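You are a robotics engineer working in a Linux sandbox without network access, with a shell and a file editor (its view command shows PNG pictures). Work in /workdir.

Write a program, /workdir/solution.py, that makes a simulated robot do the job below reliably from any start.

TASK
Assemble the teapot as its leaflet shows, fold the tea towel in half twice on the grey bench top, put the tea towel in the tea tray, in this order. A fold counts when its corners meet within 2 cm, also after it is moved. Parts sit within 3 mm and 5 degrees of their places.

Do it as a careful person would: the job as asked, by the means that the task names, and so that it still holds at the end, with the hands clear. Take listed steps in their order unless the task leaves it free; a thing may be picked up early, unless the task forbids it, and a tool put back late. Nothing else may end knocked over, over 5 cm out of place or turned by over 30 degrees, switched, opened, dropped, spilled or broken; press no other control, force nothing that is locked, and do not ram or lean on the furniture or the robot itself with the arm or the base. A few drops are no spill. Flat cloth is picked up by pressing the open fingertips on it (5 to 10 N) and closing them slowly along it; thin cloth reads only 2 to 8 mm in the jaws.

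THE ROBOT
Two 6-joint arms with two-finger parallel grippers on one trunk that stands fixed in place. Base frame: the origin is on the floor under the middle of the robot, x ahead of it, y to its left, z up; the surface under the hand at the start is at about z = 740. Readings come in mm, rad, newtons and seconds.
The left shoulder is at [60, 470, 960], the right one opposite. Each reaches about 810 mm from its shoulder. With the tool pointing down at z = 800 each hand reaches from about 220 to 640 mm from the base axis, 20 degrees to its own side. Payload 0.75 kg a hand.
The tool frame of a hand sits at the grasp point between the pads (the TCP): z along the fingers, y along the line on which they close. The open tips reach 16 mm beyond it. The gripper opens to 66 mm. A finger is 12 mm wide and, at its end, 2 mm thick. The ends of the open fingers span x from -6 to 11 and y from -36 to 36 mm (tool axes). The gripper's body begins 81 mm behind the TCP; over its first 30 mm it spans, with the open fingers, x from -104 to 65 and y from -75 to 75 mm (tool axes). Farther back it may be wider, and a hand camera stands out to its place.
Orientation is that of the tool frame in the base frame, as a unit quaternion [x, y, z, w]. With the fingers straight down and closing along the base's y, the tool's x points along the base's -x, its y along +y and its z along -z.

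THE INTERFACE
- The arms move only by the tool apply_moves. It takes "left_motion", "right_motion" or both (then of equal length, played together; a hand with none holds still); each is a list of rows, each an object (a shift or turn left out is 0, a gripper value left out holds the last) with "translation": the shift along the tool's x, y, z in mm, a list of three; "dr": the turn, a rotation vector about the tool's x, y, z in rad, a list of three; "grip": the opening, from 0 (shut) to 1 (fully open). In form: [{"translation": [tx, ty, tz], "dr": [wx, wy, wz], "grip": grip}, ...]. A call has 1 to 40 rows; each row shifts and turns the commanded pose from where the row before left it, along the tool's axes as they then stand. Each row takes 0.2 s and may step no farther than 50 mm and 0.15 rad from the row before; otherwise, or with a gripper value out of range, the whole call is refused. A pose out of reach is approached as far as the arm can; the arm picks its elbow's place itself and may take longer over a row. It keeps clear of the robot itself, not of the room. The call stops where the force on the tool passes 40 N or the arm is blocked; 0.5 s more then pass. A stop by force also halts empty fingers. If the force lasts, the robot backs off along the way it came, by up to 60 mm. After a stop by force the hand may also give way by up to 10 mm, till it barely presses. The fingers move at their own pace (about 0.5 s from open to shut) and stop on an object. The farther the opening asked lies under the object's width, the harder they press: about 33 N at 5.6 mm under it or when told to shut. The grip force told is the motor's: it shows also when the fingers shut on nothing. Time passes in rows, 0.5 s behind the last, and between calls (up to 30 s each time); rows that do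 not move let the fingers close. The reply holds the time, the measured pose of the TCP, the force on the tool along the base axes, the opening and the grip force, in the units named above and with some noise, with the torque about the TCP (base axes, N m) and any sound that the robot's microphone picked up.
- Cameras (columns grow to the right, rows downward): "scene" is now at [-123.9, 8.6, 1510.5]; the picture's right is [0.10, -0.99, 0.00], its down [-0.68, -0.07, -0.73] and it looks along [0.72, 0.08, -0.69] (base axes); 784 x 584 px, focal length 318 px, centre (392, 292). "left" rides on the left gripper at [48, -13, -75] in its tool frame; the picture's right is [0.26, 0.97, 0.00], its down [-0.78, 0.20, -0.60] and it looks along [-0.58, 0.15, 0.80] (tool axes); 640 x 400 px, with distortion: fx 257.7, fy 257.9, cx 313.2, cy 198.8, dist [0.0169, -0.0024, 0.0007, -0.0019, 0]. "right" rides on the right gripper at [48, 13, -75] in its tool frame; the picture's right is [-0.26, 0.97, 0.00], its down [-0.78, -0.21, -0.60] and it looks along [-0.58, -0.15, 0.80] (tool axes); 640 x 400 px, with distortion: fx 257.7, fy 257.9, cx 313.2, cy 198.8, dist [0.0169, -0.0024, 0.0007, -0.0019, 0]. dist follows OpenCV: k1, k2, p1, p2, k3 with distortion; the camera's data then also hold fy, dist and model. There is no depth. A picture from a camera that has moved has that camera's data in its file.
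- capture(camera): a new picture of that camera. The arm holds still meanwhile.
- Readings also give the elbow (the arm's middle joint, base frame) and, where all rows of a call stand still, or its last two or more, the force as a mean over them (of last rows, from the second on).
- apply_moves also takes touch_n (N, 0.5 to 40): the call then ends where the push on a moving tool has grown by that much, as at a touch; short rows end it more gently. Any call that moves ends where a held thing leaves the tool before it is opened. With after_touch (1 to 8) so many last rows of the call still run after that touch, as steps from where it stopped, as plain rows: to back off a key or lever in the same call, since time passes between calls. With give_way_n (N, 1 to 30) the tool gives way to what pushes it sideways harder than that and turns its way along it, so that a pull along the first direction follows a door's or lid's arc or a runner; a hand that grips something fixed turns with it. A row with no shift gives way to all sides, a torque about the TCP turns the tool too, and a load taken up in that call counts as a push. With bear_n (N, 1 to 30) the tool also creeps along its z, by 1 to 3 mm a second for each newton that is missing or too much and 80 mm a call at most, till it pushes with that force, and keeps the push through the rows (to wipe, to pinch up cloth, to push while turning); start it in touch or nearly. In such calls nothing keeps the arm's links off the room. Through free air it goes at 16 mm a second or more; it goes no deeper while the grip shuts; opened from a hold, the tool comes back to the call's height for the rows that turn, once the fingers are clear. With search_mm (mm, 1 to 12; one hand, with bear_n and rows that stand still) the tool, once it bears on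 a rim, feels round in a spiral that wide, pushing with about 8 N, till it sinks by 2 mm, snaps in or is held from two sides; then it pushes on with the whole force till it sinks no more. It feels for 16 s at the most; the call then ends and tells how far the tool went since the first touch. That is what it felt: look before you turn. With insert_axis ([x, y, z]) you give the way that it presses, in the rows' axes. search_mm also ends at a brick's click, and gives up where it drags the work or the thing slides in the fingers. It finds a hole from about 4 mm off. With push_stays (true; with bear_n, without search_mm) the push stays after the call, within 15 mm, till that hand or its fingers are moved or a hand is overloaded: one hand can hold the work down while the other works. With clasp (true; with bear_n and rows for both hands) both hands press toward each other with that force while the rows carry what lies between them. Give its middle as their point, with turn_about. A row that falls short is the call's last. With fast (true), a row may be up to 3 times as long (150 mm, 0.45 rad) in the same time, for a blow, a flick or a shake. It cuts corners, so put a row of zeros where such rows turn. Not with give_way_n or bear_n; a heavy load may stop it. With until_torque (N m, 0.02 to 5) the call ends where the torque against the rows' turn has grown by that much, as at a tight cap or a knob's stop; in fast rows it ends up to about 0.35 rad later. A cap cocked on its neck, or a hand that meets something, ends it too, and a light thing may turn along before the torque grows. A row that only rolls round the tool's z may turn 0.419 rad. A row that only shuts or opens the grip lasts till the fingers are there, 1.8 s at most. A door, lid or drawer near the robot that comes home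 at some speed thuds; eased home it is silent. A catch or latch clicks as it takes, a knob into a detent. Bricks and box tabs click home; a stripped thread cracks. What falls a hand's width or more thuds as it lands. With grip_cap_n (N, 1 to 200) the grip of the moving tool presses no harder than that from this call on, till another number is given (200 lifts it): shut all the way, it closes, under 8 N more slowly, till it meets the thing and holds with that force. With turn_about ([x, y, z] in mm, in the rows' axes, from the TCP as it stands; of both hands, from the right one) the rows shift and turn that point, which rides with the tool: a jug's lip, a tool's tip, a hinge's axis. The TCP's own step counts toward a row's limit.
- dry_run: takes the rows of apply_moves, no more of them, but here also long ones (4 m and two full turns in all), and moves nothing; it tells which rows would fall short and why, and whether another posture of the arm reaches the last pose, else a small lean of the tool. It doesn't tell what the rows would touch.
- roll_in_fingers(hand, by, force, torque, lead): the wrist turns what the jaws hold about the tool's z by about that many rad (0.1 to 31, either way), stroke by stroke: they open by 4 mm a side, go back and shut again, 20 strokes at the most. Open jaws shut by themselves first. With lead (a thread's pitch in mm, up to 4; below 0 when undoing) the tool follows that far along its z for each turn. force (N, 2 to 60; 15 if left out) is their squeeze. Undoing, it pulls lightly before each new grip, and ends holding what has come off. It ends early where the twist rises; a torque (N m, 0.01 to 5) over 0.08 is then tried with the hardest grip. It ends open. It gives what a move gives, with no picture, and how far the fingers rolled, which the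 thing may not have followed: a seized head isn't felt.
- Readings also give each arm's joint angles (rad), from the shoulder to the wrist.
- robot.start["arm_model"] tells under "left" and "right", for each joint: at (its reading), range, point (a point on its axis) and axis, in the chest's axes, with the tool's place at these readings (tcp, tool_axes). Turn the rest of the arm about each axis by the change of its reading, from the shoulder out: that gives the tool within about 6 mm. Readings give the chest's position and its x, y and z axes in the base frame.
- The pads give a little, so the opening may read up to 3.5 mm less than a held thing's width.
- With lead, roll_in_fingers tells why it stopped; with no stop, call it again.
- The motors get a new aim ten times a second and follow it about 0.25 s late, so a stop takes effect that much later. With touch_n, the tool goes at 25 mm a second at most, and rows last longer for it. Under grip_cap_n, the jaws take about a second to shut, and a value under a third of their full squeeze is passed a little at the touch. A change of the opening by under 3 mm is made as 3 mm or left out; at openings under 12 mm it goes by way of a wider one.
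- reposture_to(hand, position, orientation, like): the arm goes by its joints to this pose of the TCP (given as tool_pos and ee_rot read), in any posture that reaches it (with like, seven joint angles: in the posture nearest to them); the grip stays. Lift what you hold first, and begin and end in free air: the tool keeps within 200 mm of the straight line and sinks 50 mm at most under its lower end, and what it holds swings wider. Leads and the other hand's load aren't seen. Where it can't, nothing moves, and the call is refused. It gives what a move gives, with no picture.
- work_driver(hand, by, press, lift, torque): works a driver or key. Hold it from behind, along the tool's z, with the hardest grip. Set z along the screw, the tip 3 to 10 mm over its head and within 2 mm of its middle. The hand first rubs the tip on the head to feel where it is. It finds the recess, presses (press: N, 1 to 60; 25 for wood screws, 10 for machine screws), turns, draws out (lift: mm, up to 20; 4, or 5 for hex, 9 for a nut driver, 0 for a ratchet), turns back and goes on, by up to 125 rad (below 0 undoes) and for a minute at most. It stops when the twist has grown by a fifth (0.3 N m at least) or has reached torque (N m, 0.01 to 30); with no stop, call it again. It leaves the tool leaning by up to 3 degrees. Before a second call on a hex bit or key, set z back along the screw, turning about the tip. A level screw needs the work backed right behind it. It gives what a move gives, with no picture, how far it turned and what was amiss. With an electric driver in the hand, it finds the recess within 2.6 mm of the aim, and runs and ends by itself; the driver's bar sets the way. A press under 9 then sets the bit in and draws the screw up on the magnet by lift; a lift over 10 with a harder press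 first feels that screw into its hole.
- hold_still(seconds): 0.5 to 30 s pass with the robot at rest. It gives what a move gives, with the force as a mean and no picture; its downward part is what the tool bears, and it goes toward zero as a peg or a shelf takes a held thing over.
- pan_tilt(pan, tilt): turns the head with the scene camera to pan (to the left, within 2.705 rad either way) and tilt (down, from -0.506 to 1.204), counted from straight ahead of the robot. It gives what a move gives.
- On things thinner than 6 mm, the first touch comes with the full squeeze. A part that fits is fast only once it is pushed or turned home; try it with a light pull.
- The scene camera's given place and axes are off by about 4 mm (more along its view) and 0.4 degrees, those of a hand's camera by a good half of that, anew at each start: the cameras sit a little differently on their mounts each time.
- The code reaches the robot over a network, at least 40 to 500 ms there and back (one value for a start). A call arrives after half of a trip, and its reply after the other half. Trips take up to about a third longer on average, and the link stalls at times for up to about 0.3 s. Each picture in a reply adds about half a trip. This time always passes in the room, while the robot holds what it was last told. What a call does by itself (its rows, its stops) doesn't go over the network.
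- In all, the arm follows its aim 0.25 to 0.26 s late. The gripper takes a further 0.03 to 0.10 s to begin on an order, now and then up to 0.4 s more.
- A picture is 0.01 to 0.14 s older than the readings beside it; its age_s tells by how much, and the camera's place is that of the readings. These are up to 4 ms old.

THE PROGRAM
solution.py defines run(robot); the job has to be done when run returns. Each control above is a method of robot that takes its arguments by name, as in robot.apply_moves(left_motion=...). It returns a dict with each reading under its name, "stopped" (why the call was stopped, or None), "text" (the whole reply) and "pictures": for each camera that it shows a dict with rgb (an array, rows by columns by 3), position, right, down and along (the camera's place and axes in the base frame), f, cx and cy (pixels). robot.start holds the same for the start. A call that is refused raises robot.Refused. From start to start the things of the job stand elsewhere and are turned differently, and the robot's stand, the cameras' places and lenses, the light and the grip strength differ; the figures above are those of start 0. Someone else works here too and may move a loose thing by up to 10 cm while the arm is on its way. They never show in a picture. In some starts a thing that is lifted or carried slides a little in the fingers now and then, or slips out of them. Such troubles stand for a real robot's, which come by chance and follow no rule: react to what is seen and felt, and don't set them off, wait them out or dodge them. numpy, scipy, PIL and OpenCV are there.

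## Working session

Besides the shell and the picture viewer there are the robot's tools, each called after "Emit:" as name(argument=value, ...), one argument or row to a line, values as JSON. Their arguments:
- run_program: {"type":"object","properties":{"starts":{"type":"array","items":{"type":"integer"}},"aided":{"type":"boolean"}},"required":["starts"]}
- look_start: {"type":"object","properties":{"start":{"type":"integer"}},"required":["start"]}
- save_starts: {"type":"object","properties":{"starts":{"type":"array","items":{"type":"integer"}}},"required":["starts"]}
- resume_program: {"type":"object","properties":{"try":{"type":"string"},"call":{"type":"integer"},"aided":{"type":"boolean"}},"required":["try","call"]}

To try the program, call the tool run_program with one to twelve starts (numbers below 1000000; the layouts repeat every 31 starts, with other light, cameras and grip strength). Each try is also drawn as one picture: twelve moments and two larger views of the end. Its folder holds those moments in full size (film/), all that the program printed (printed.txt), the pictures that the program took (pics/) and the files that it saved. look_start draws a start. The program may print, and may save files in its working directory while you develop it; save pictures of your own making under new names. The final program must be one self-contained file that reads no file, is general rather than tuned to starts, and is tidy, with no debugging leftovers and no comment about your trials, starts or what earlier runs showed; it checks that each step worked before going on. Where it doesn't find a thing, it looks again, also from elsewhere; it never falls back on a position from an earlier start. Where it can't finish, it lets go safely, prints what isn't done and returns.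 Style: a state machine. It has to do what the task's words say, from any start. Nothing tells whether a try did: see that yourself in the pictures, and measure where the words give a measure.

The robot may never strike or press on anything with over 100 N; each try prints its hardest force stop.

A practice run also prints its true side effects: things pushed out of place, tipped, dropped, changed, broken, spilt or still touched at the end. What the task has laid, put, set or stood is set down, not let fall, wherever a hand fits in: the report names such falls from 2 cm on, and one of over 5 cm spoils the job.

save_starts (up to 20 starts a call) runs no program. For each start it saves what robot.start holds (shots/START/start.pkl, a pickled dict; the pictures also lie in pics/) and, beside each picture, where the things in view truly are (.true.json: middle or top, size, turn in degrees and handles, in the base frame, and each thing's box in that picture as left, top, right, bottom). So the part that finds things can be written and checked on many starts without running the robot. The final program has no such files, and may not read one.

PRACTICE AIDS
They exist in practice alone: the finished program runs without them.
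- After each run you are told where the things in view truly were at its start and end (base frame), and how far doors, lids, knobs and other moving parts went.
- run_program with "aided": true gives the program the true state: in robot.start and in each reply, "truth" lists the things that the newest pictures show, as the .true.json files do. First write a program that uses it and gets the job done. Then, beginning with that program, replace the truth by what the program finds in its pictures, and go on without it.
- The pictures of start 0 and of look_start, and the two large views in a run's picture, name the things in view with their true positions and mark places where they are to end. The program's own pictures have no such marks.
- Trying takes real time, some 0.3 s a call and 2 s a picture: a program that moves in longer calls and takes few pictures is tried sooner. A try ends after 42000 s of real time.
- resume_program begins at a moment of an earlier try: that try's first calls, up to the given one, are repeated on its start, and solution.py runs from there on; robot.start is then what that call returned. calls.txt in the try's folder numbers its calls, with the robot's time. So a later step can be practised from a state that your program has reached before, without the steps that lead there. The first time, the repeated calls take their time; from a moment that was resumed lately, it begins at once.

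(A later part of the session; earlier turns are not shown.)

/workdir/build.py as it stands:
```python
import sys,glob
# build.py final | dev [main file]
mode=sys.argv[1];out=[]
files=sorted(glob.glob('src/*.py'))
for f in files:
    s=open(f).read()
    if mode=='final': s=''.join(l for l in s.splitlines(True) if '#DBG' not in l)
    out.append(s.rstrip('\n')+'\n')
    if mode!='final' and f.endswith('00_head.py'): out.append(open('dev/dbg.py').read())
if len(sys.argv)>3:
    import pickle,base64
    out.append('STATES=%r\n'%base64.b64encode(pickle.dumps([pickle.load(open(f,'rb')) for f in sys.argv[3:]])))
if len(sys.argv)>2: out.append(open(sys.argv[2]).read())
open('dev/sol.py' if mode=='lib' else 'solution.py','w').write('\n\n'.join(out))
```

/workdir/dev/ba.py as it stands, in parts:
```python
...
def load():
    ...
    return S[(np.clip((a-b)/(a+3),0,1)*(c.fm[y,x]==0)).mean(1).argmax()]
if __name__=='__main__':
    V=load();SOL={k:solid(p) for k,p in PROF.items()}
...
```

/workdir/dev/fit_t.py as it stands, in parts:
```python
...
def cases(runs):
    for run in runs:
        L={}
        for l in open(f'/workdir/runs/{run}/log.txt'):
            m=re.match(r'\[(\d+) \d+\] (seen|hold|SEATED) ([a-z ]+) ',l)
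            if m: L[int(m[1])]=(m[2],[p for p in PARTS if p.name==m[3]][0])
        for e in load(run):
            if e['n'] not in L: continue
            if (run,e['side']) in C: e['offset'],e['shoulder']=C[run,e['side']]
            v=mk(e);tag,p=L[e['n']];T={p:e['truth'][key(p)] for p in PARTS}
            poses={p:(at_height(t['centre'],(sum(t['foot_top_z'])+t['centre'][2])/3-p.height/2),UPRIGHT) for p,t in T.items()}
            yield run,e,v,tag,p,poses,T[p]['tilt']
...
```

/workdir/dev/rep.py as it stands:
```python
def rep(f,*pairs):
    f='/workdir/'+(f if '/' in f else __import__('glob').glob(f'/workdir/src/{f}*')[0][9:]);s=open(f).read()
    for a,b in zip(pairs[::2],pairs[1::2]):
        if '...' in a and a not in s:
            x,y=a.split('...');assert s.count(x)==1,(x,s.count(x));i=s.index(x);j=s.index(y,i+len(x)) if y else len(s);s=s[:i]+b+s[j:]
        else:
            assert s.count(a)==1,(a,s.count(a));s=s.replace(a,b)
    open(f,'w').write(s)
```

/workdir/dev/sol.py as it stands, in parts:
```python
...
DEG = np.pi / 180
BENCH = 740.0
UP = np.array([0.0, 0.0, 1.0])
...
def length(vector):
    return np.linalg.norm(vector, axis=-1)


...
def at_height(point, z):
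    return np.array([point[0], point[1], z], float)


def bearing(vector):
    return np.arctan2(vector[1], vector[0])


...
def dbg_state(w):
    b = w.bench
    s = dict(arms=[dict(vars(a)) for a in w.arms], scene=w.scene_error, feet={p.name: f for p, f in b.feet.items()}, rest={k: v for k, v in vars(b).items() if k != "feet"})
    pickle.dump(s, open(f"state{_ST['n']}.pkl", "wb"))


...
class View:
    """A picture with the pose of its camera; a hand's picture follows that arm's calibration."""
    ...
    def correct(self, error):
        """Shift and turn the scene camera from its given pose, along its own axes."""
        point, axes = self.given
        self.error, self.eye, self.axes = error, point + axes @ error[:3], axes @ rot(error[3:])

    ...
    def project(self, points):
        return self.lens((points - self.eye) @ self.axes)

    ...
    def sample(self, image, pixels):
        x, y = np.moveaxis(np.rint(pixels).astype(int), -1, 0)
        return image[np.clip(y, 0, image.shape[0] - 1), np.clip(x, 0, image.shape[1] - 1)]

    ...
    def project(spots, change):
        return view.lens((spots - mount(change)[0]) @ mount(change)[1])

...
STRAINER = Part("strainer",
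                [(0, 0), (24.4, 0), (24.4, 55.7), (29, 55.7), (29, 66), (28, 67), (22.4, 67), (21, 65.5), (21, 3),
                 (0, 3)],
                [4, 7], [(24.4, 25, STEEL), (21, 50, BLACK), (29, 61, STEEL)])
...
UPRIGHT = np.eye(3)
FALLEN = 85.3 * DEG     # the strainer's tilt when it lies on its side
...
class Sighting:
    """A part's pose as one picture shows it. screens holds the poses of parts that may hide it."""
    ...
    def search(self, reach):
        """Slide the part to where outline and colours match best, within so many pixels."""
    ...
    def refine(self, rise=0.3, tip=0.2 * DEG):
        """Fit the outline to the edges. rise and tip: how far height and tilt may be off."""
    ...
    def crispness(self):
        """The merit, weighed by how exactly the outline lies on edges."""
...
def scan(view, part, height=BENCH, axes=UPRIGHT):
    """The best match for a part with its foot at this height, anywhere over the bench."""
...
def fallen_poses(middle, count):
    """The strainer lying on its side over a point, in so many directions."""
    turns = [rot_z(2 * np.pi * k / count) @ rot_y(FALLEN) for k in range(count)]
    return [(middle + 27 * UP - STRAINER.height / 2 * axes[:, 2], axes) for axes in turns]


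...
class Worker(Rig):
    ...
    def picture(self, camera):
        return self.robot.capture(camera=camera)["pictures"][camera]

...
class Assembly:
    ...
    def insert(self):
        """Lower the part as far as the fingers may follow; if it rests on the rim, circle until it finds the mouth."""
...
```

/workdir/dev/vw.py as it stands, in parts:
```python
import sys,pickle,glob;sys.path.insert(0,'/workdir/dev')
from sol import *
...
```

Emit:
run_program(
  starts=[105,106,107,108,109,110,111,112,113,114,115,116],
  aided=true,
)

```text
start 105: the program crashed; ended at 589 s after 261 calls; force stops 0; side effects: none; picture: runs/060_start105/film.png
truly, at the start (base frame, mm): teapot warmer base middle [492.0, 349.0, 746.0], turned -116.0 degrees; candle dish middle [615.0, 22.0, 746.0], turned -83.0 degrees; tealight middle [616.0, -94.0, 748.0], turned 94.0 degrees; warmer ring middle [566.0, 573.0, 762.0], turned -157.0 degrees; enamel teapot middle [322.0, 425.0, 786.0], turned -91.0 degrees; tea strainer middle [452.0, 526.0, 773.0], turned -83.0 degrees; teapot lid middle [664.0, -460.0, 756.0], turned 72.0 degrees; tea towel middle [435.0, 51.0, 741.0], its own corners [[286.0, -154.0, 742.0], [568.0, -156.0, 741.0], [577.0, 247.0, 741.0], [295.0, 249.0, 744.0]], 100% lying open; grey bench top top [600.0, 50.0, 740.0], turned -90.0 degrees; tray top [375.0, -272.0, 746.0], turned -87.0 degrees; tea tray middle [375.0, -272.0, 749.0], turned -87.0 degrees
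truly, at the end (base frame, mm): teapot warmer base middle [492.0, 349.0, 746.0], turned -116.0 degrees; warmer ring middle [491.0, 349.0, 768.0], turned -179.0 degrees; enamel teapot middle [491.0, 348.0, 831.0], turned 179.0 degrees; tea strainer middle [530.0, 21.0, 768.0], turned -100.0 degrees; teapot lid middle [664.0, -460.0, 756.0], turned 72.0 degrees; tea towel middle [436.0, 50.0, 741.0], its own corners [[286.0, -152.0, 741.0], [567.0, -157.0, 741.0], [579.0, 245.0, 741.0], [299.0, 249.0, 744.0]], 100% lying open; grey bench top top [600.0, 50.0, 740.0], turned -90.0 degrees; tray top [375.0, -272.0, 746.0], turned -87.0 degrees
go_to_part: the warmer ring is not where it was
seat_part: TIPPED for the test
look_for_parts: the strainer is not to be seen
look_for_parts: the strainer is not to be seen
Traceback (most recent call last):
  File "solution.py", line 2195, in run
    return dbg_run(robot)  #DBG
  File "solution.py", line 170, in dbg_run
    j.run()
    ~~~~~^^
  File "solution.py", line 2062, in run
    dbg("STATE", state.__name__); dbg_job(self, state)  #DBG
                                  ~~~~~~~^^^^^^^^^^^^^
  File "solution.py", line 153, in dbg_job
    pickle.dump(s, open(f"state{_ST['n']}.pkl", "wb"))
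    ~~~~~~~~~~~^^^^^^^^^^^^^^^^^^^^^^^^^^^^^^^^^^^^^^^
_pickle.PicklingError: Can't pickle <class '<run_path>.Part'>: import of module '<run_path>' failed

start 106: the program crashed; ended at 534 s after 256 calls; force stops 0; side effects: none; picture: runs/060_start106/film.png
truly, at the start (base frame, mm): teapot warmer base middle [535.0, 355.0, 746.0], turned -75.0 degrees; candle dish middle [581.0, -249.0, 746.0], turned -135.0 degrees; tealight middle [619.0, -162.0, 748.0], turned -42.0 degrees; warmer ring middle [643.0, 562.0, 762.0], turned -27.0 degrees; enamel teapot middle [351.0, 380.0, 786.0], turned -74.0 degrees; tea strainer middle [453.0, 603.0, 773.0], turned 159.0 degrees; teapot lid middle [585.0, -343.0, 756.0], turned 22.0 degrees; tea towel middle [399.0, 53.0, 741.0], its own corners [[265.0, -161.0, 741.0], [545.0, -144.0, 741.0], [527.0, 258.0, 741.0], [246.0, 241.0, 743.0]], 100% lying open; grey bench top top [600.0, 50.0, 740.0], turned -90.0 degrees; tray top [391.0, -301.0, 746.0], turned -93.0 degrees; tea tray middle [391.0, -301.0, 749.0], turned -93.0 degrees
truly, at the end (base frame, mm): teapot warmer base middle [535.0, 355.0, 746.0], turned -75.0 degrees; warmer ring middle [534.0, 355.0, 768.0], turned -68.0 degrees; enamel teapot middle [533.0, 356.0, 831.0], turned 180.0 degrees; tea strainer middle [387.0, 144.0, 768.0], turned 139.0 degrees; teapot lid middle [585.0, -343.0, 756.0], turned 22.0 degrees; tea towel middle [399.0, 49.0, 741.0], its own corners [[266.0, -165.0, 741.0], [547.0, -145.0, 741.0], [525.0, 255.0, 741.0], [245.0, 235.0, 744.0]], 100% lying open; grey bench top top [600.0, 50.0, 740.0], turned -90.0 degrees; tray top [391.0, -301.0, 746.0], turned -93.0 degrees
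seat_part: TIPPED for the test
Traceback (most recent call last):
  File "solution.py", line 2195, in run
    return dbg_run(robot)  #DBG
  File "solution.py", line 170, in dbg_run
    j.run()
    ~~~~~^^
  File "solution.py", line 2062, in run
    dbg("STATE", state.__name__); dbg_job(self, state)  #DBG
                                  ~~~~~~~^^^^^^^^^^^^^
  File "solution.py", line 153, in dbg_job
    pickle.dump(s, open(f"state{_ST['n']}.pkl", "wb"))
    ~~~~~~~~~~~^^^^^^^^^^^^^^^^^^^^^^^^^^^^^^^^^^^^^^^
_pickle.PicklingError: Can't pickle <class '<run_path>.Part'>: import of module '<run_path>' failed

start 107: the program crashed; ended at 651 s after 278 calls; force stops 0; side effects: none; picture: runs/060_start107/film.png
truly, at the start (base frame, mm): teapot warmer base middle [594.0, 262.0, 746.0], turned -177.0 degrees; candle dish middle [656.0, -136.0, 746.0], turned 19.0 degrees; tealight middle [759.0, -390.0, 748.0], turned 161.0 degrees; warmer ring middle [571.0, 498.0, 762.0], turned -63.0 degrees; enamel teapot middle [326.0, 302.0, 786.0], turned -80.0 degrees; tea strainer middle [425.0, 519.0, 773.0], turned -10.0 degrees; teapot lid middle [640.0, -254.0, 756.0], turned -170.0 degrees; tea towel middle [435.0, -49.0, 741.0], its own corners [[286.0, -254.0, 742.0], [568.0, -256.0, 741.0], [577.0, 147.0, 741.0], [295.0, 149.0, 744.0]], 100% lying open; grey bench top top [600.0, -50.0, 740.0], turned -90.0 degrees; tray top [421.0, -378.0, 746.0], turned -91.0 degrees
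truly, at the end (base frame, mm): teapot warmer base middle [594.0, 262.0, 746.0], turned -177.0 degrees; warmer ring middle [594.0, 263.0, 768.0], turned -88.0 degrees; enamel teapot middle [595.0, 262.0, 831.0], turned -180.0 degrees; tea strainer middle [449.0, 114.0, 768.0], turned -41.0 degrees; teapot lid middle [640.0, -254.0, 756.0], turned -170.0 degrees; tea towel middle [437.0, -47.0, 741.0], its own corners [[287.0, -250.0, 741.0], [568.0, -255.0, 741.0], [579.0, 148.0, 741.0], [298.0, 149.0, 744.0]], 100% lying open; grey bench top top [600.0, -50.0, 740.0], turned -90.0 degrees; tray top [421.0, -378.0, 746.0], turned -91.0 degrees
seat_part: TIPPED for the test
look_for_parts: the strainer is not to be seen
look_for_parts: the strainer is not to be seen
Traceback (most recent call last):
  File "solution.py", line 2195, in run
    return dbg_run(robot)  #DBG
  File "solution.py", line 170, in dbg_run
    j.run()
    ~~~~~^^
  File "solution.py", line 2062, in run
    dbg("STATE", state.__name__); dbg_job(self, state)  #DBG
                                  ~~~~~~~^^^^^^^^^^^^^
  File "solution.py", line 153, in dbg_job
    pickle.dump(s, open(f"state{_ST['n']}.pkl", "wb"))
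    ~~~~~~~~~~~^^^^^^^^^^^^^^^^^^^^^^^^^^^^^^^^^^^^^^^
_pickle.PicklingError: Can't pickle <class '<run_path>.Part'>: import of module '<run_path>' failed

start 108: the program crashed; ended at 648 s after 306 calls; force stops 0; side effects: none; picture: runs/060_start108/film.png
truly, at the start (base frame, mm): teapot warmer base middle [439.0, 345.0, 746.0], turned -5.0 degrees; candle dish middle [554.0, -118.0, 746.0], turned 101.0 degrees; tealight middle [561.0, -231.0, 748.0], turned 138.0 degrees; warmer ring middle [544.0, 502.0, 762.0], turned -105.0 degrees; enamel teapot middle [257.0, 368.0, 786.0], turned -88.0 degrees; tea strainer middle [397.0, 517.0, 773.0], turned -123.0 degrees; teapot lid middle [634.0, -397.0, 756.0], turned -74.0 degrees; tea towel middle [385.0, 51.0, 741.0], its own corners [[236.0, -154.0, 742.0], [518.0, -156.0, 741.0], [527.0, 247.0, 741.0], [245.0, 249.0, 744.0]], 100% lying open; grey bench top top [550.0, 50.0, 740.0], turned -90.0 degrees; tray top [341.0, -276.0, 746.0], turned -84.0 degrees; teapot leaflet middle [747.0, 328.0, 873.0], turned -87.0 degrees
truly, at the end (base frame, mm): teapot warmer base middle [439.0, 345.0, 746.0], turned -5.0 degrees; warmer ring middle [439.0, 345.0, 768.0], turned -126.0 degrees; enamel teapot middle [439.0, 345.0, 831.0], turned 180.0 degrees; tea strainer middle [604.0, 154.0, 767.0], turned -36.0 degrees; teapot lid middle [634.0, -397.0, 756.0], turned -74.0 degrees; tea towel middle [386.0, 52.0, 741.0], its own corners [[238.0, -151.0, 741.0], [519.0, -154.0, 741.0], [527.0, 247.0, 741.0], [246.0, 247.0, 744.0]], 100% lying open; grey bench top top [550.0, 50.0, 740.0], turned -90.0 degrees; tray top [341.0, -276.0, 746.0], turned -84.0 degrees
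pick_part: the strainer is not in the fingers
seat_part: TIPPED for the test
Traceback (most recent call last):
  File "solution.py", line 2195, in run
    return dbg_run(robot)  #DBG
  File "solution.py", line 170, in dbg_run
    j.run()
    ~~~~~^^
  File "solution.py", line 2062, in run
    dbg("STATE", state.__name__); dbg_job(self, state)  #DBG
                                  ~~~~~~~^^^^^^^^^^^^^
  File "solution.py", line 153, in dbg_job
    pickle.dump(s, open(f"state{_ST['n']}.pkl", "wb"))
    ~~~~~~~~~~~^^^^^^^^^^^^^^^^^^^^^^^^^^^^^^^^^^^^^^^
_pickle.PicklingError: Can't pickle <class '<run_path>.Part'>: import of module '<run_path>' failed

start 109: the program crashed; ended at 648 s after 281 calls; force stops 0; side effects: none; picture: runs/060_start109/film.png
truly, at the start (base frame, mm): teapot warmer base middle [522.0, 301.0, 746.0], turned -57.0 degrees; candle dish middle [621.0, -113.0, 746.0], turned -37.0 degrees; tealight middle [668.0, -352.0, 748.0], turned 43.0 degrees; warmer ring middle [605.0, 514.0, 762.0], turned -173.0 degrees; enamel teapot middle [309.0, 396.0, 786.0], turned -87.0 degrees; tea strainer middle [479.0, 461.0, 773.0], turned 159.0 degrees; teapot lid middle [595.0, -461.0, 756.0], turned 149.0 degrees; tea towel middle [391.0, -21.0, 741.0], its own corners [[244.0, -226.0, 741.0], [525.0, -227.0, 741.0], [531.0, 175.0, 741.0], [250.0, 176.0, 743.0]], 100% lying open; grey bench top top [550.0, 0.0, 740.0], turned -90.0 degrees; tray top [334.0, -352.0, 746.0], turned -98.0 degrees; tea tray middle [334.0, -352.0, 749.0], turned -98.0 degrees
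truly, at the end (base frame, mm): teapot warmer base middle [556.0, 356.0, 746.0], turned -57.0 degrees; warmer ring middle [555.0, 356.0, 768.0], turned 172.0 degrees; enamel teapot middle [556.0, 357.0, 831.0], turned -175.0 degrees; tea strainer middle [403.0, 166.0, 767.0], turned 163.0 degrees; teapot lid middle [595.0, -461.0, 756.0], turned 149.0 degrees; tea towel middle [394.0, -22.0, 741.0], its own corners [[248.0, -227.0, 742.0], [529.0, -226.0, 741.0], [534.0, 173.0, 741.0], [254.0, 176.0, 744.0]], 100% lying open; grey bench top top [550.0, 0.0, 740.0], turned -90.0 degrees; tray top [334.0, -352.0, 746.0], turned -98.0 degrees
hand_over: stopped in row 17 (right hand): the held thing left the tool; the commanded pose is now the measured one
seat_part: TIPPED for the test
Traceback (most recent call last):
  File "solution.py", line 2195, in run
    return dbg_run(robot)  #DBG
  File "solution.py", line 170, in dbg_run
    j.run()
    ~~~~~^^
  File "solution.py", line 2062, in run
    dbg("STATE", state.__name__); dbg_job(self, state)  #DBG
                                  ~~~~~~~^^^^^^^^^^^^^
  File "solution.py", line 153, in dbg_job
    pickle.dump(s, open(f"state{_ST['n']}.pkl", "wb"))
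    ~~~~~~~~~~~^^^^^^^^^^^^^^^^^^^^^^^^^^^^^^^^^^^^^^^
_pickle.PicklingError: Can't pickle <class '<run_path>.Part'>: import of module '<run_path>' failed

start 110: the program crashed; ended at 663 s after 272 calls; force stops 0; side effects: none; picture: runs/060_start110/film.png
truly, at the start (base frame, mm): teapot warmer base middle [611.0, 353.0, 746.0], turned 84.0 degrees; candle dish middle [737.0, -279.0, 746.0], turned -118.0 degrees; tealight middle [647.0, -98.0, 748.0], turned -150.0 degrees; warmer ring middle [574.0, 534.0, 762.0], turned -158.0 degrees; enamel teapot middle [326.0, 433.0, 786.0], turned -85.0 degrees; tea strainer middle [461.0, 518.0, 773.0], turned -95.0 degrees; teapot lid middle [647.0, -495.0, 756.0], turned -93.0 degrees; tea towel middle [435.0, 51.0, 741.0], its own corners [[286.0, -154.0, 742.0], [568.0, -156.0, 741.0], [577.0, 247.0, 741.0], [295.0, 249.0, 744.0]], 100% lying open; grey bench top top [600.0, 50.0, 740.0], turned -90.0 degrees; tray top [390.0, -284.0, 746.0], turned -84.0 degrees
truly, at the end (base frame, mm): teapot warmer base middle [611.0, 353.0, 746.0], turned 84.0 degrees; warmer ring middle [611.0, 353.0, 768.0], turned -180.0 degrees; enamel teapot middle [611.0, 353.0, 831.0], turned -166.0 degrees; tea strainer middle [526.0, 120.0, 768.0], turned -76.0 degrees; teapot lid middle [647.0, -495.0, 756.0], turned -93.0 degrees; tea towel middle [437.0, 50.0, 741.0], its own corners [[285.0, -149.0, 741.0], [567.0, -158.0, 741.0], [580.0, 245.0, 741.0], [299.0, 248.0, 744.0]], 100% lying open; grey bench top top [600.0, 50.0, 740.0], turned -90.0 degrees; tray top [390.0, -284.0, 746.0], turned -84.0 degrees
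seat_part: TIPPED for the test
Traceback (most recent call last):
  File "solution.py", line 2195, in run
    return dbg_run(robot)  #DBG
  File "solution.py", line 170, in dbg_run
    j.run()
    ~~~~~^^
  File "solution.py", line 2062, in run
    dbg("STATE", state.__name__); dbg_job(self, state)  #DBG
                                  ~~~~~~~^^^^^^^^^^^^^
  File "solution.py", line 153, in dbg_job
    pickle.dump(s, open(f"state{_ST['n']}.pkl", "wb"))
    ~~~~~~~~~~~^^^^^^^^^^^^^^^^^^^^^^^^^^^^^^^^^^^^^^^
_pickle.PicklingError: Can't pickle <class '<run_path>.Part'>: import of module '<run_path>' failed

start 111: the program crashed; ended at 605 s after 271 calls; force stops 0; side effects: none; picture: runs/060_start111/film.png
truly, at the start (base frame, mm): teapot warmer base middle [506.0, 309.0, 746.0], turned 39.0 degrees; candle dish middle [389.0, -526.0, 746.0], turned 17.0 degrees; tealight middle [650.0, -307.0, 748.0], turned 134.0 degrees; warmer ring middle [496.0, 531.0, 762.0], turned -19.0 degrees; enamel teapot middle [316.0, 357.0, 786.0], turned -101.0 degrees; tea strainer middle [355.0, 525.0, 773.0], turned 101.0 degrees; teapot lid middle [723.0, -214.0, 756.0], turned 25.0 degrees; tea towel middle [351.0, 12.0, 741.0], its own corners [[204.0, -194.0, 741.0], [486.0, -194.0, 741.0], [491.0, 208.0, 741.0], [210.0, 209.0, 744.0]], 100% lying open; grey bench top top [550.0, 0.0, 740.0], turned -90.0 degrees; tray top [369.0, -339.0, 746.0], turned -94.0 degrees; tea tray middle [369.0, -339.0, 749.0], turned -94.0 degrees
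truly, at the end (base frame, mm): teapot warmer base middle [505.0, 309.0, 746.0], turned 39.0 degrees; warmer ring middle [505.0, 309.0, 768.0], turned -51.0 degrees; enamel teapot middle [504.0, 309.0, 831.0], turned -179.0 degrees; tea strainer middle [479.0, -82.0, 768.0], turned -3.0 degrees; teapot lid middle [723.0, -214.0, 756.0], turned 25.0 degrees; tea towel middle [351.0, 12.0, 741.0], its own corners [[204.0, -192.0, 742.0], [485.0, -193.0, 741.0], [492.0, 208.0, 741.0], [211.0, 208.0, 743.0]], 100% lying open; grey bench top top [550.0, 0.0, 740.0], turned -90.0 degrees; tray top [369.0, -339.0, 746.0], turned -94.0 degrees
seat_part: TIPPED for the test
Traceback (most recent call last):
  File "solution.py", line 2195, in run
    return dbg_run(robot)  #DBG
  File "solution.py", line 170, in dbg_run
    j.run()
    ~~~~~^^
  File "solution.py", line 2062, in run
    dbg("STATE", state.__name__); dbg_job(self, state)  #DBG
                                  ~~~~~~~^^^^^^^^^^^^^
  File "solution.py", line 153, in dbg_job
    pickle.dump(s, open(f"state{_ST['n']}.pkl", "wb"))
    ~~~~~~~~~~~^^^^^^^^^^^^^^^^^^^^^^^^^^^^^^^^^^^^^^^
_pickle.PicklingError: Can't pickle <class '<run_path>.Part'>: import of module '<run_path>' failed

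start 112: the program crashed; ended at 565 s after 265 calls; force stops 0; side effects: none; picture: runs/060_start112/film.png
truly, at the start (base frame, mm): teapot warmer base middle [499.0, 242.0, 746.0], turned -80.0 degrees; candle dish middle [614.0, -101.0, 746.0], turned -106.0 degrees; tealight middle [628.0, -295.0, 748.0], turned -111.0 degrees; warmer ring middle [637.0, 284.0, 762.0], turned 87.0 degrees; enamel teapot middle [319.0, 336.0, 786.0], turned -93.0 degrees; tea strainer middle [518.0, 369.0, 773.0], turned 123.0 degrees; teapot lid middle [753.0, -448.0, 756.0], turned 83.0 degrees; tea towel middle [435.0, -49.0, 741.0], its own corners [[286.0, -254.0, 742.0], [568.0, -256.0, 741.0], [577.0, 147.0, 741.0], [295.0, 149.0, 744.0]], 100% lying open; grey bench top top [600.0, -50.0, 740.0], turned -90.0 degrees; tray top [410.0, -398.0, 746.0], turned -109.0 degrees
truly, at the end (base frame, mm): teapot warmer base middle [499.0, 242.0, 746.0], turned -80.0 degrees; warmer ring middle [498.0, 242.0, 768.0], turned 37.0 degrees; enamel teapot middle [498.0, 243.0, 831.0], turned -179.0 degrees; tea strainer middle [545.0, 59.0, 768.0], turned -104.0 degrees; teapot lid middle [753.0, -448.0, 756.0], turned 83.0 degrees; tea towel middle [437.0, -49.0, 741.0], its own corners [[289.0, -253.0, 742.0], [570.0, -255.0, 741.0], [578.0, 146.0, 741.0], [297.0, 147.0, 744.0]], 100% lying open; grey bench top top [600.0, -50.0, 740.0], turned -90.0 degrees; tray top [410.0, -398.0, 746.0], turned -109.0 degrees; tea tray middle [410.0, -398.0, 749.0], turned -109.0 degrees
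seat_part: TIPPED for the test
Traceback (most recent call last):
  File "solution.py", line 2195, in run
    return dbg_run(robot)  #DBG
  File "solution.py", line 170, in dbg_run
    j.run()
    ~~~~~^^
  File "solution.py", line 2062, in run
    dbg("STATE", state.__name__); dbg_job(self, state)  #DBG
                                  ~~~~~~~^^^^^^^^^^^^^
  File "solution.py", line 153, in dbg_job
    pickle.dump(s, open(f"state{_ST['n']}.pkl", "wb"))
    ~~~~~~~~~~~^^^^^^^^^^^^^^^^^^^^^^^^^^^^^^^^^^^^^^^
_pickle.PicklingError: Can't pickle <class '<run_path>.Part'>: import of module '<run_path>' failed

start 113: the program crashed; ended at 666 s after 308 calls; force stops 0; side effects: none; picture: runs/060_start113/film.png
truly, at the start (base frame, mm): teapot warmer base middle [485.0, 288.0, 746.0], turned -86.0 degrees; candle dish middle [571.0, -536.0, 746.0], turned 150.0 degrees; tealight middle [604.0, -372.0, 748.0], turned 16.0 degrees; warmer ring middle [521.0, 502.0, 762.0], turned 143.0 degrees; enamel teapot middle [333.0, 326.0, 786.0], turned -85.0 degrees; tea strainer middle [612.0, 244.0, 773.0], turned 35.0 degrees; teapot lid middle [664.0, -139.0, 756.0], turned 142.0 degrees; tea towel middle [402.0, 4.0, 741.0], its own corners [[284.0, -219.0, 742.0], [563.0, -182.0, 741.0], [514.0, 218.0, 741.0], [236.0, 180.0, 743.0]], 100% lying open; grey bench top top [600.0, 0.0, 740.0], turned -90.0 degrees; tray top [380.0, -347.0, 746.0], turned -90.0 degrees; tea tray middle [380.0, -347.0, 749.0], turned -90.0 degrees
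truly, at the end (base frame, mm): teapot warmer base middle [485.0, 288.0, 746.0], turned -86.0 degrees; warmer ring middle [483.0, 288.0, 768.0], turned 119.0 degrees; enamel teapot middle [483.0, 288.0, 831.0], turned -179.0 degrees; tea strainer middle [338.0, 111.0, 768.0], turned 121.0 degrees; teapot lid middle [664.0, -139.0, 756.0], turned 142.0 degrees; tea towel middle [402.0, 5.0, 741.0], its own corners [[286.0, -217.0, 742.0], [563.0, -181.0, 741.0], [513.0, 219.0, 741.0], [236.0, 178.0, 743.0]], 100% lying open; grey bench top top [600.0, 0.0, 740.0], turned -90.0 degrees; tray top [380.0, -347.0, 746.0], turned -90.0 degrees
seat_part: TIPPED for the test
look_for_parts: the strainer is not to be seen
look_for_parts: the strainer is not to be seen
Traceback (most recent call last):
  File "solution.py", line 2195, in run
    return dbg_run(robot)  #DBG
  File "solution.py", line 170, in dbg_run
    j.run()
    ~~~~~^^
  File "solution.py", line 2062, in run
    dbg("STATE", state.__name__); dbg_job(self, state)  #DBG
                                  ~~~~~~~^^^^^^^^^^^^^
  File "solution.py", line 153, in dbg_job
    pickle.dump(s, open(f"state{_ST['n']}.pkl", "wb"))
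    ~~~~~~~~~~~^^^^^^^^^^^^^^^^^^^^^^^^^^^^^^^^^^^^^^^
_pickle.PicklingError: Can't pickle <class '<run_path>.Part'>: import of module '<run_path>' failed

start 114: the program ran to its end; ended at 623 s after 270 calls; force stops 0; side effects: none; picture: runs/060_start114/film.png
truly, at the start (base frame, mm): teapot warmer base middle [476.0, 445.0, 746.0], turned -99.0 degrees; candle dish middle [668.0, -205.0, 746.0], turned 22.0 degrees; tealight middle [607.0, 69.0, 748.0], turned 16.0 degrees; warmer ring middle [620.0, 483.0, 762.0], turned -83.0 degrees; enamel teapot middle [326.0, 463.0, 786.0], turned -91.0 degrees; tea strainer middle [552.0, 617.0, 773.0], turned -90.0 degrees; teapot lid middle [630.0, -96.0, 756.0], turned 90.0 degrees; tea towel middle [398.0, 168.0, 741.0], its own corners [[251.0, -37.0, 741.0], [532.0, -38.0, 741.0], [538.0, 364.0, 741.0], [257.0, 365.0, 744.0]], 100% lying open; grey bench top top [600.0, 150.0, 740.0], turned -90.0 degrees; tray top [391.0, -238.0, 746.0], turned -76.0 degrees; tea tray middle [391.0, -238.0, 749.0], turned -76.0 degrees
truly, at the end (base frame, mm): teapot warmer base middle [476.0, 445.0, 746.0], turned -99.0 degrees; warmer ring middle [475.0, 445.0, 768.0], turned -84.0 degrees; enamel teapot middle [475.0, 445.0, 831.0], turned 179.0 degrees; tea strainer middle [398.0, 155.0, 767.0], turned -31.0 degrees; teapot lid middle [630.0, -96.0, 756.0], turned 90.0 degrees; tea towel middle [399.0, 167.0, 741.0], its own corners [[254.0, -37.0, 742.0], [533.0, -39.0, 741.0], [537.0, 364.0, 741.0], [257.0, 362.0, 744.0]], 100% lying open; grey bench top top [600.0, 150.0, 740.0], turned -90.0 degrees; tray top [391.0, -238.0, 746.0], turned -76.0 degrees
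seat_part: TIPPED for the test
look_for_parts: the strainer is not to be seen
look_for_parts: the strainer is not to be seen
look_for_parts: the strainer is not to be seen
look_for_parts: the strainer is not to be seen
look_for_parts: the strainer is not to be seen
Not done: assemble the teapot; fold the tea towel; fold it again; put it in the tea tray

start 115: the program crashed; ended at 697 s after 283 calls; force stops 0; side effects: none; picture: runs/060_start115/film.png
truly, at the start (base frame, mm): teapot warmer base middle [526.0, 269.0, 746.0], turned -86.0 degrees; candle dish middle [667.0, -383.0, 746.0], turned -68.0 degrees; tealight middle [656.0, -231.0, 748.0], turned -42.0 degrees; warmer ring middle [554.0, 408.0, 762.0], turned -84.0 degrees; enamel teapot middle [317.0, 357.0, 786.0], turned -99.0 degrees; tea strainer middle [546.0, 564.0, 773.0], turned 48.0 degrees; teapot lid middle [736.0, -273.0, 756.0], turned -8.0 degrees; tea towel middle [363.0, -2.0, 741.0], its own corners [[222.0, -211.0, 741.0], [503.0, -204.0, 741.0], [498.0, 199.0, 741.0], [217.0, 191.0, 744.0]], 100% lying open; grey bench top top [550.0, 0.0, 740.0], turned -90.0 degrees; tray top [403.0, -397.0, 746.0], turned -78.0 degrees; tea tray middle [403.0, -397.0, 749.0], turned -78.0 degrees
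truly, at the end (base frame, mm): teapot warmer base middle [526.0, 269.0, 746.0], turned -86.0 degrees; warmer ring middle [525.0, 269.0, 768.0], turned -102.0 degrees; enamel teapot middle [525.0, 269.0, 831.0], turned -180.0 degrees; tea strainer middle [477.0, 67.0, 768.0], turned -47.0 degrees; teapot lid middle [736.0, -273.0, 756.0], turned -8.0 degrees; tea towel middle [364.0, 0.0, 741.0], its own corners [[222.0, -208.0, 742.0], [503.0, -202.0, 741.0], [498.0, 199.0, 741.0], [218.0, 192.0, 744.0]], 100% lying open; grey bench top top [550.0, 0.0, 740.0], turned -90.0 degrees; tray top [403.0, -397.0, 746.0], turned -78.0 degrees; tea tray middle [403.0, -397.0, 749.0], turned -78.0 degrees
seat_part: TIPPED for the test
look_for_parts: the strainer is not to be seen
look_for_parts: the strainer is not to be seen
Traceback (most recent call last):
  File "solution.py", line 2195, in run
    return dbg_run(robot)  #DBG
  File "solution.py", line 170, in dbg_run
    j.run()
    ~~~~~^^
  File "solution.py", line 2062, in run
    dbg("STATE", state.__name__); dbg_job(self, state)  #DBG
                                  ~~~~~~~^^^^^^^^^^^^^
  File "solution.py", line 153, in dbg_job
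    pickle.dump(s, open(f"state{_ST['n']}.pkl", "wb"))
    ~~~~~~~~~~~^^^^^^^^^^^^^^^^^^^^^^^^^^^^^^^^^^^^^^^
_pickle.PicklingError: Can't pickle <class '<run_path>.Part'>: import of module '<run_path>' failed

start 116: the program crashed; ended at 617 s after 268 calls; force stops 0; side effects: none; picture: runs/060_start116/film.png
truly, at the start (base frame, mm): teapot warmer base middle [424.0, 310.0, 746.0], turned -90.0 degrees; candle dish middle [582.0, -335.0, 746.0], turned 115.0 degrees; tealight middle [579.0, -70.0, 748.0], turned 147.0 degrees; warmer ring middle [584.0, 316.0, 762.0], turned -6.0 degrees; enamel teapot middle [259.0, 318.0, 786.0], turned -95.0 degrees; tea strainer middle [342.0, 544.0, 773.0], turned 53.0 degrees; teapot lid middle [635.0, -236.0, 756.0], turned -71.0 degrees; tea towel middle [356.0, 18.0, 741.0], its own corners [[211.0, -189.0, 741.0], [492.0, -186.0, 741.0], [494.0, 216.0, 741.0], [213.0, 213.0, 743.0]], 100% lying open; grey bench top top [550.0, 0.0, 740.0], turned -90.0 degrees; tray top [362.0, -394.0, 746.0], turned -91.0 degrees; teapot leaflet middle [811.0, 149.0, 873.0], turned -91.0 degrees; tea tray middle [362.0, -394.0, 749.0], turned -91.0 degrees
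truly, at the end (base frame, mm): teapot warmer base middle [424.0, 310.0, 746.0], turned -90.0 degrees; warmer ring middle [424.0, 309.0, 768.0], turned -12.0 degrees; enamel teapot middle [423.0, 309.0, 831.0], turned -179.0 degrees; tea strainer middle [473.0, 124.0, 768.0], turned 139.0 degrees; teapot lid middle [635.0, -236.0, 756.0], turned -71.0 degrees; tea towel middle [356.0, 20.0, 741.0], its own corners [[210.0, -184.0, 741.0], [491.0, -183.0, 741.0], [495.0, 215.0, 741.0], [214.0, 214.0, 744.0]], 100% lying open; grey bench top top [550.0, 0.0, 740.0], turned -90.0 degrees; tray top [362.0, -394.0, 746.0], turned -91.0 degrees; tea tray middle [362.0, -394.0, 749.0], turned -91.0 degrees
seat_part: TIPPED for the test
look_for_parts: the strainer is not to be seen
look_for_parts: the strainer is not to be seen
Traceback (most recent call last):
  File "solution.py", line 2195, in run
    return dbg_run(robot)  #DBG
  File "solution.py", line 170, in dbg_run
    j.run()
    ~~~~~^^
  File "solution.py", line 2062, in run
    dbg("STATE", state.__name__); dbg_job(self, state)  #DBG
                                  ~~~~~~~^^^^^^^^^^^^^
  File "solution.py", line 153, in dbg_job
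    pickle.dump(s, open(f"state{_ST['n']}.pkl", "wb"))
    ~~~~~~~~~~~^^^^^^^^^^^^^^^^^^^^^^^^^^^^^^^^^^^^^^^
_pickle.PicklingError: Can't pickle <class '<run_path>.Part'>: import of module '<run_path>' failed
```

```bash
cd /workdir && sed -i 's/if k != "feet"}/if k not in ("feet", "fallen")}/' dev/dbg.py && grep -h "around strainer" runs/060_start*/log.txt | grep "tilt 8" | sed 's/around strainer//; s/z \[.*\] tilt/tilt/; s/  */ /g' | cut -c1-120; ls runs/060_start114/pics | tail -n 4; cat > dev/fal.py <<'E'
import sys;sys.path.insert(0,'/workdir/dev')
import sol,glob,json,re,pickle;from sol import *
from PIL import Image
sol.dbg=lambda *a:None
def cases():
    for d in sorted(glob.glob('/workdir/runs/060_start*')):
        L=[l for l in open(d+'/log.txt') if 'around strainer' in l and 'tilt 8' in l]
        st=sorted(glob.glob(d+'/state*.pkl'),key=lambda f:int(re.findall(r'\d+',f)[-1]));s=pickle.load(open(st[-2],'rb'))
        for l,f in zip(L[::-1],sorted(glob.glob(d+'/pics/*scene.png'))[::-1]):
            j=json.load(open(f[:-3]+'json'));j['rgb']=np.array(Image.open(f).convert('RGB'));v=View(j);v.correct(s['scene'])
            yield d[-3:],v,np.array(eval(re.search(r'TRUE (\[.*?\])',l)[1])),s
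if __name__=='__main__':
    T=[]
    for n,v,c,s in cases():
        x,y=v.project(c).astype(int);t=cv2.resize(v.rgb[y-25:y+25,x-25:x+25],(200,200),interpolation=cv2.INTER_CUBIC);cv2.putText(t,n,(2,14),0,.5,(255,255,0));T.append(t)
    T+=[T[0]*0]*(-len(T)%7);Image.fromarray(np.vstack([np.hstack(T[i:i+7]) for i in range(0,len(T),7)])).save('/tmp/a.png')
E
python dev/fal.py
```

```text
[257 542] 0.39 [860.6 79.1 764.3] 85.30 90.00 TRUE [530.0, 21.0, 768.0] tilt 86 yaw -100.0
[259 564] 0.41 [894.2 77.7 764.3] 85.30 90.00 TRUE [530.0, 21.0, 768.0] tilt 86 yaw -100.0
[261 589] 0.61 [992.1 241. 764.3] 85.30 -0.00 TRUE [530.0, 21.0, 768.0] tilt 86 yaw -100.0
[256 534] 0.52 [979.8 7.6 764.3] 85.30 0.00 TRUE [387.0, 144.0, 768.0] tilt 85 yaw 139.0
[274 596] 0.42 [ 800.1 -138.9 764.3] 85.30 90.00 TRUE [449.0, 114.0, 768.0] tilt 86 yaw -41.0
[276 623] 0.38 [ 793.7 -140. 764.3] 85.30 90.00 TRUE [449.0, 114.0, 768.0] tilt 86 yaw -41.0
[278 650] 0.43 [ 805.3 -137.1 764.3] 85.30 90.00 TRUE [449.0, 114.0, 768.0] tilt 86 yaw -41.0
[306 648] 0.45 [962.4 500.4 764.3] 85.30 -22.50 TRUE [604.0, 154.0, 767.0] tilt 85 yaw -36.0
[281 647] 0.44 [986.3 295.5 764.3] 85.30 -22.50 TRUE [403.0, 166.0, 767.0] tilt 85 yaw 163.0
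[272 662] 0.48 [875. -78.8 764.3] 85.30 90.00 TRUE [526.0, 120.0, 768.0] tilt 86 yaw -76.0
[271 604] 0.60 [963.7 145.6 764.3] 85.30 -0.00 TRUE [479.0, -82.0, 768.0] tilt 85 yaw -3.0
[265 565] 0.45 [ 484.8 -243. 764.3] 85.30 -112.49 TRUE [545.0, 59.0, 768.0] tilt 86 yaw -104.0
[304 603] 0.41 [760.5 -86.6 764.3] 85.31 90.00 TRUE [338.0, 111.0, 768.0] tilt 85 yaw 121.0
[306 634] 0.40 [311.1 86.6 764.3] 85.30 45.00 TRUE [338.0, 111.0, 768.0] tilt 85 yaw 121.0
[308 666] 0.46 [895.3 -85.1 764.3] 85.31 90.00 TRUE [338.0, 111.0, 768.0] tilt 85 yaw 121.0
[262 514] 0.40 [891.3 59.2 764.3] 85.30 90.00 TRUE [398.0, 155.0, 767.0] tilt 85 yaw -31.0
[264 541] 0.39 [891.5 59.8 764.3] 85.30 90.00 TRUE [398.0, 155.0, 767.0] tilt 85 yaw -31.0
[266 568] 0.38 [861.8 103.8 764.3] 85.30 0.00 TRUE [398.0, 155.0, 767.0] tilt 85 yaw -31.0
[268 595] 0.37 [864.2 103.3 764.3] 85.30 0.00 TRUE [398.0, 155.0, 767.0] tilt 85 yaw -31.0
[270 623] 0.38 [891.1 59.8 764.3] 85.30 90.00 TRUE [398.0, 155.0, 767.0] tilt 85 yaw -31.0
[279 646] 0.42 [453.4 39.8 764.3] 85.30 45.00 TRUE [477.0, 67.0, 768.0] tilt 86 yaw -47.0
[281 671] 0.39 [452. 40.4 764.3] 85.30 45.00 TRUE [477.0, 67.0, 768.0] tilt 86 yaw -47.0
[283 696] 0.42 [452.7 39.9 764.3] 85.30 45.00 TRUE [477.0, 67.0, 768.0] tilt 86 yaw -47.0
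[264 567] 0.41 [ 842.9 -130.4 764.3] 85.30 90.00 TRUE [473.0, 124.0, 768.0] tilt 86 yaw 139.0
[266 591] 0.41 [432. 694.3 764.3] 85.30 -0.00 TRUE [473.0, 124.0, 768.0] tilt 86 yaw 139.0
[268 617] 0.43 [ 845. -129.1 764.3] 85.31 90.00 TRUE [473.0, 124.0, 768.0] tilt 86 yaw 139.0
309_scene.json
309_scene.png
311_scene.json
311_scene.png
```

View /tmp/a.png

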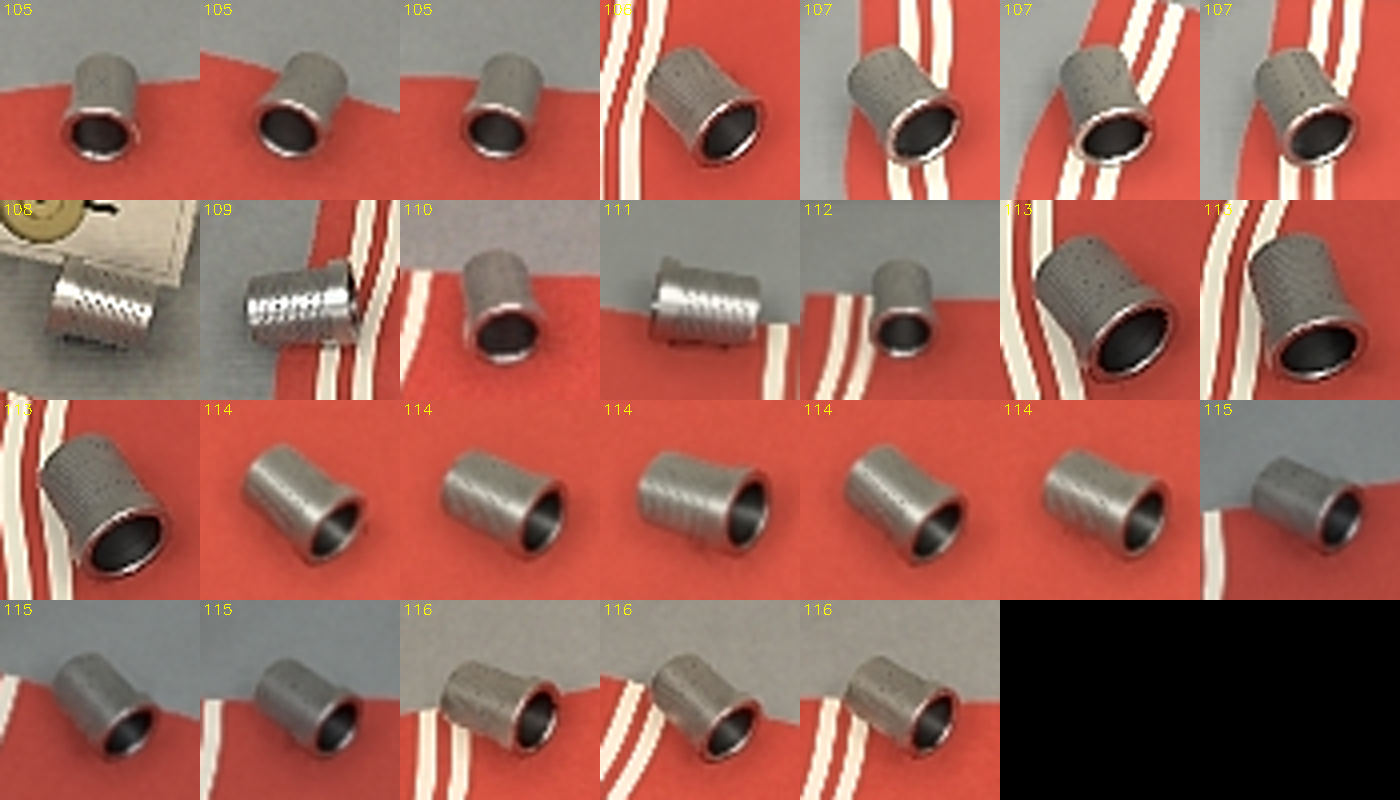

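```bash
cd /workdir && cat > /tmp/e.py <<'E'
import sys;sys.path.insert(0,'/workdir/dev')
from rep import rep
rep('30','''        misfit = length((view.sample(view.colour, spots) - colours[shown]) / ([0.7, 0.22, 0.22] if view.arm else [0.4, 0.13, 0.13]))
''','''        spread = [0.7, 0.22, 0.22] if view.arm or self.tilt > FALLEN / 2 else [0.4, 0.13, 0.13]
        misfit = length((view.sample(view.colour, spots) - colours[shown]) / spread)
''')
rep('20','''    def shows(self, points):''','''    def mask(self, corners):
        """Leave out of account what lies inside this outline in the picture."""
        self.clear = cv2.fillConvexPoly(self.clear.astype(np.uint8), self.project(corners).astype(np.int32), 0) > 0

    def shows(self, points):''')
E
python /tmp/e.py; python build.py lib; cat > /tmp/t.py <<'E'
import sys;sys.path.insert(0,'/workdir/dev')
from fal import *
import time
last=None
for n,v,c,s in cases():
    if n==last: continue
    last=n;v.mask(s['rest']['leaflet']+[[15,0,30],[0,0,0],[0,0,0],[15,0,30]])
    t=[Sighting(v,STRAINER,p).search(3).refine() for p in fallen_poses(at_height(c,741),48)];b=max(t,key=lambda s:s.merit);t0=time.time()
    f=[scan(v,STRAINER,p[0][2],p[1]) for p in fallen_poses(BENCH*UP,24)+[(BENCH*UP,UPRIGHT)]];mid=lambda s:s.foot+33*s.axes[:,2]
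    g=max([s for s in f if length(mid(s)-c)>15],key=lambda s:s.merit);h=max([s for s in f if length(mid(s)-c)<=15] or [g],key=lambda s:s.merit)
    print(n,'true %.2f c%.2f %d'%(b.merit,b.crispness(),bearing(b.axes[:,2])/DEG),(mid(b)-c).round(),'scan %.2f c%.2f %d'%(h.merit,h.crispness(),bearing(h.axes[:,2])/DEG),'false %.2f c%.2f'%(g.merit,g.crispness()),(mid(g)-c).round(),round(g.tilt/DEG),round(time.time()-t0))
E
python /tmp/t.py
```

```text
105 true 0.51 c0.23 -7 [-7.  1. -0.] scan 0.51 c0.26 -15 false 0.50 c0.26 [176. 479.  -1.] 85 27
106 true 0.54 c0.25 44 [-4. -1. -0.] scan 0.54 c0.26 44 false 0.49 c0.33 [366. 191.  -1.] 85 31
107 true 0.47 c0.25 -150 [ 0.  1. -0.] scan 0.46 c0.25 -150 false 0.51 c0.23 [341. 211.  -1.] 85 31
108 true 0.40 c0.19 90 [-4. -1.  1.] scan 0.52 c0.34 90 false 0.52 c0.34 [ 49. 333.  -0.] 85 36
109 true 0.27 c0.15 -82 [-2. -1.  1.] scan 0.61 c0.36 105 false 0.61 c0.36 [348. 202.  -0.] 85 31
110 true 0.45 c0.23 22 [-8. -0. -0.] scan 0.47 c0.18 15 false 0.48 c0.20 [ 265. -165.   -1.] 85 34
111 true 0.27 c0.08 44 [ 2. -5. -0.] scan 0.52 c0.34 75 false 0.52 c0.34 [230. 519.  -1.] 85 33
112 true 0.56 c0.25 7 [-8.  2. -0.] scan 0.54 c0.19 14 false 0.45 c0.11 [ -36. -343.   -1.] 85 21
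113 true 0.59 c0.34 -149 [-0.  1. -0.] scan 0.59 c0.34 -149 false 0.46 c0.22 [-24.  -5.  -1.] 85 38
114 true 0.38 c0.19 59 [-2. -1.  1.] scan 0.46 c0.26 89 false 0.46 c0.26 [326. 329.  -0.] 85 34
115 true 0.48 c0.21 44 [-2. -4. -0.] scan 0.48 c0.21 44 false 0.46 c0.18 [247. 212.  -1.] 85 28
116 true 0.45 c0.27 -127 [-0.  3. -0.] scan 0.45 c0.23 45 false 0.50 c0.27 [255. 192.  -1.] 85 30
```

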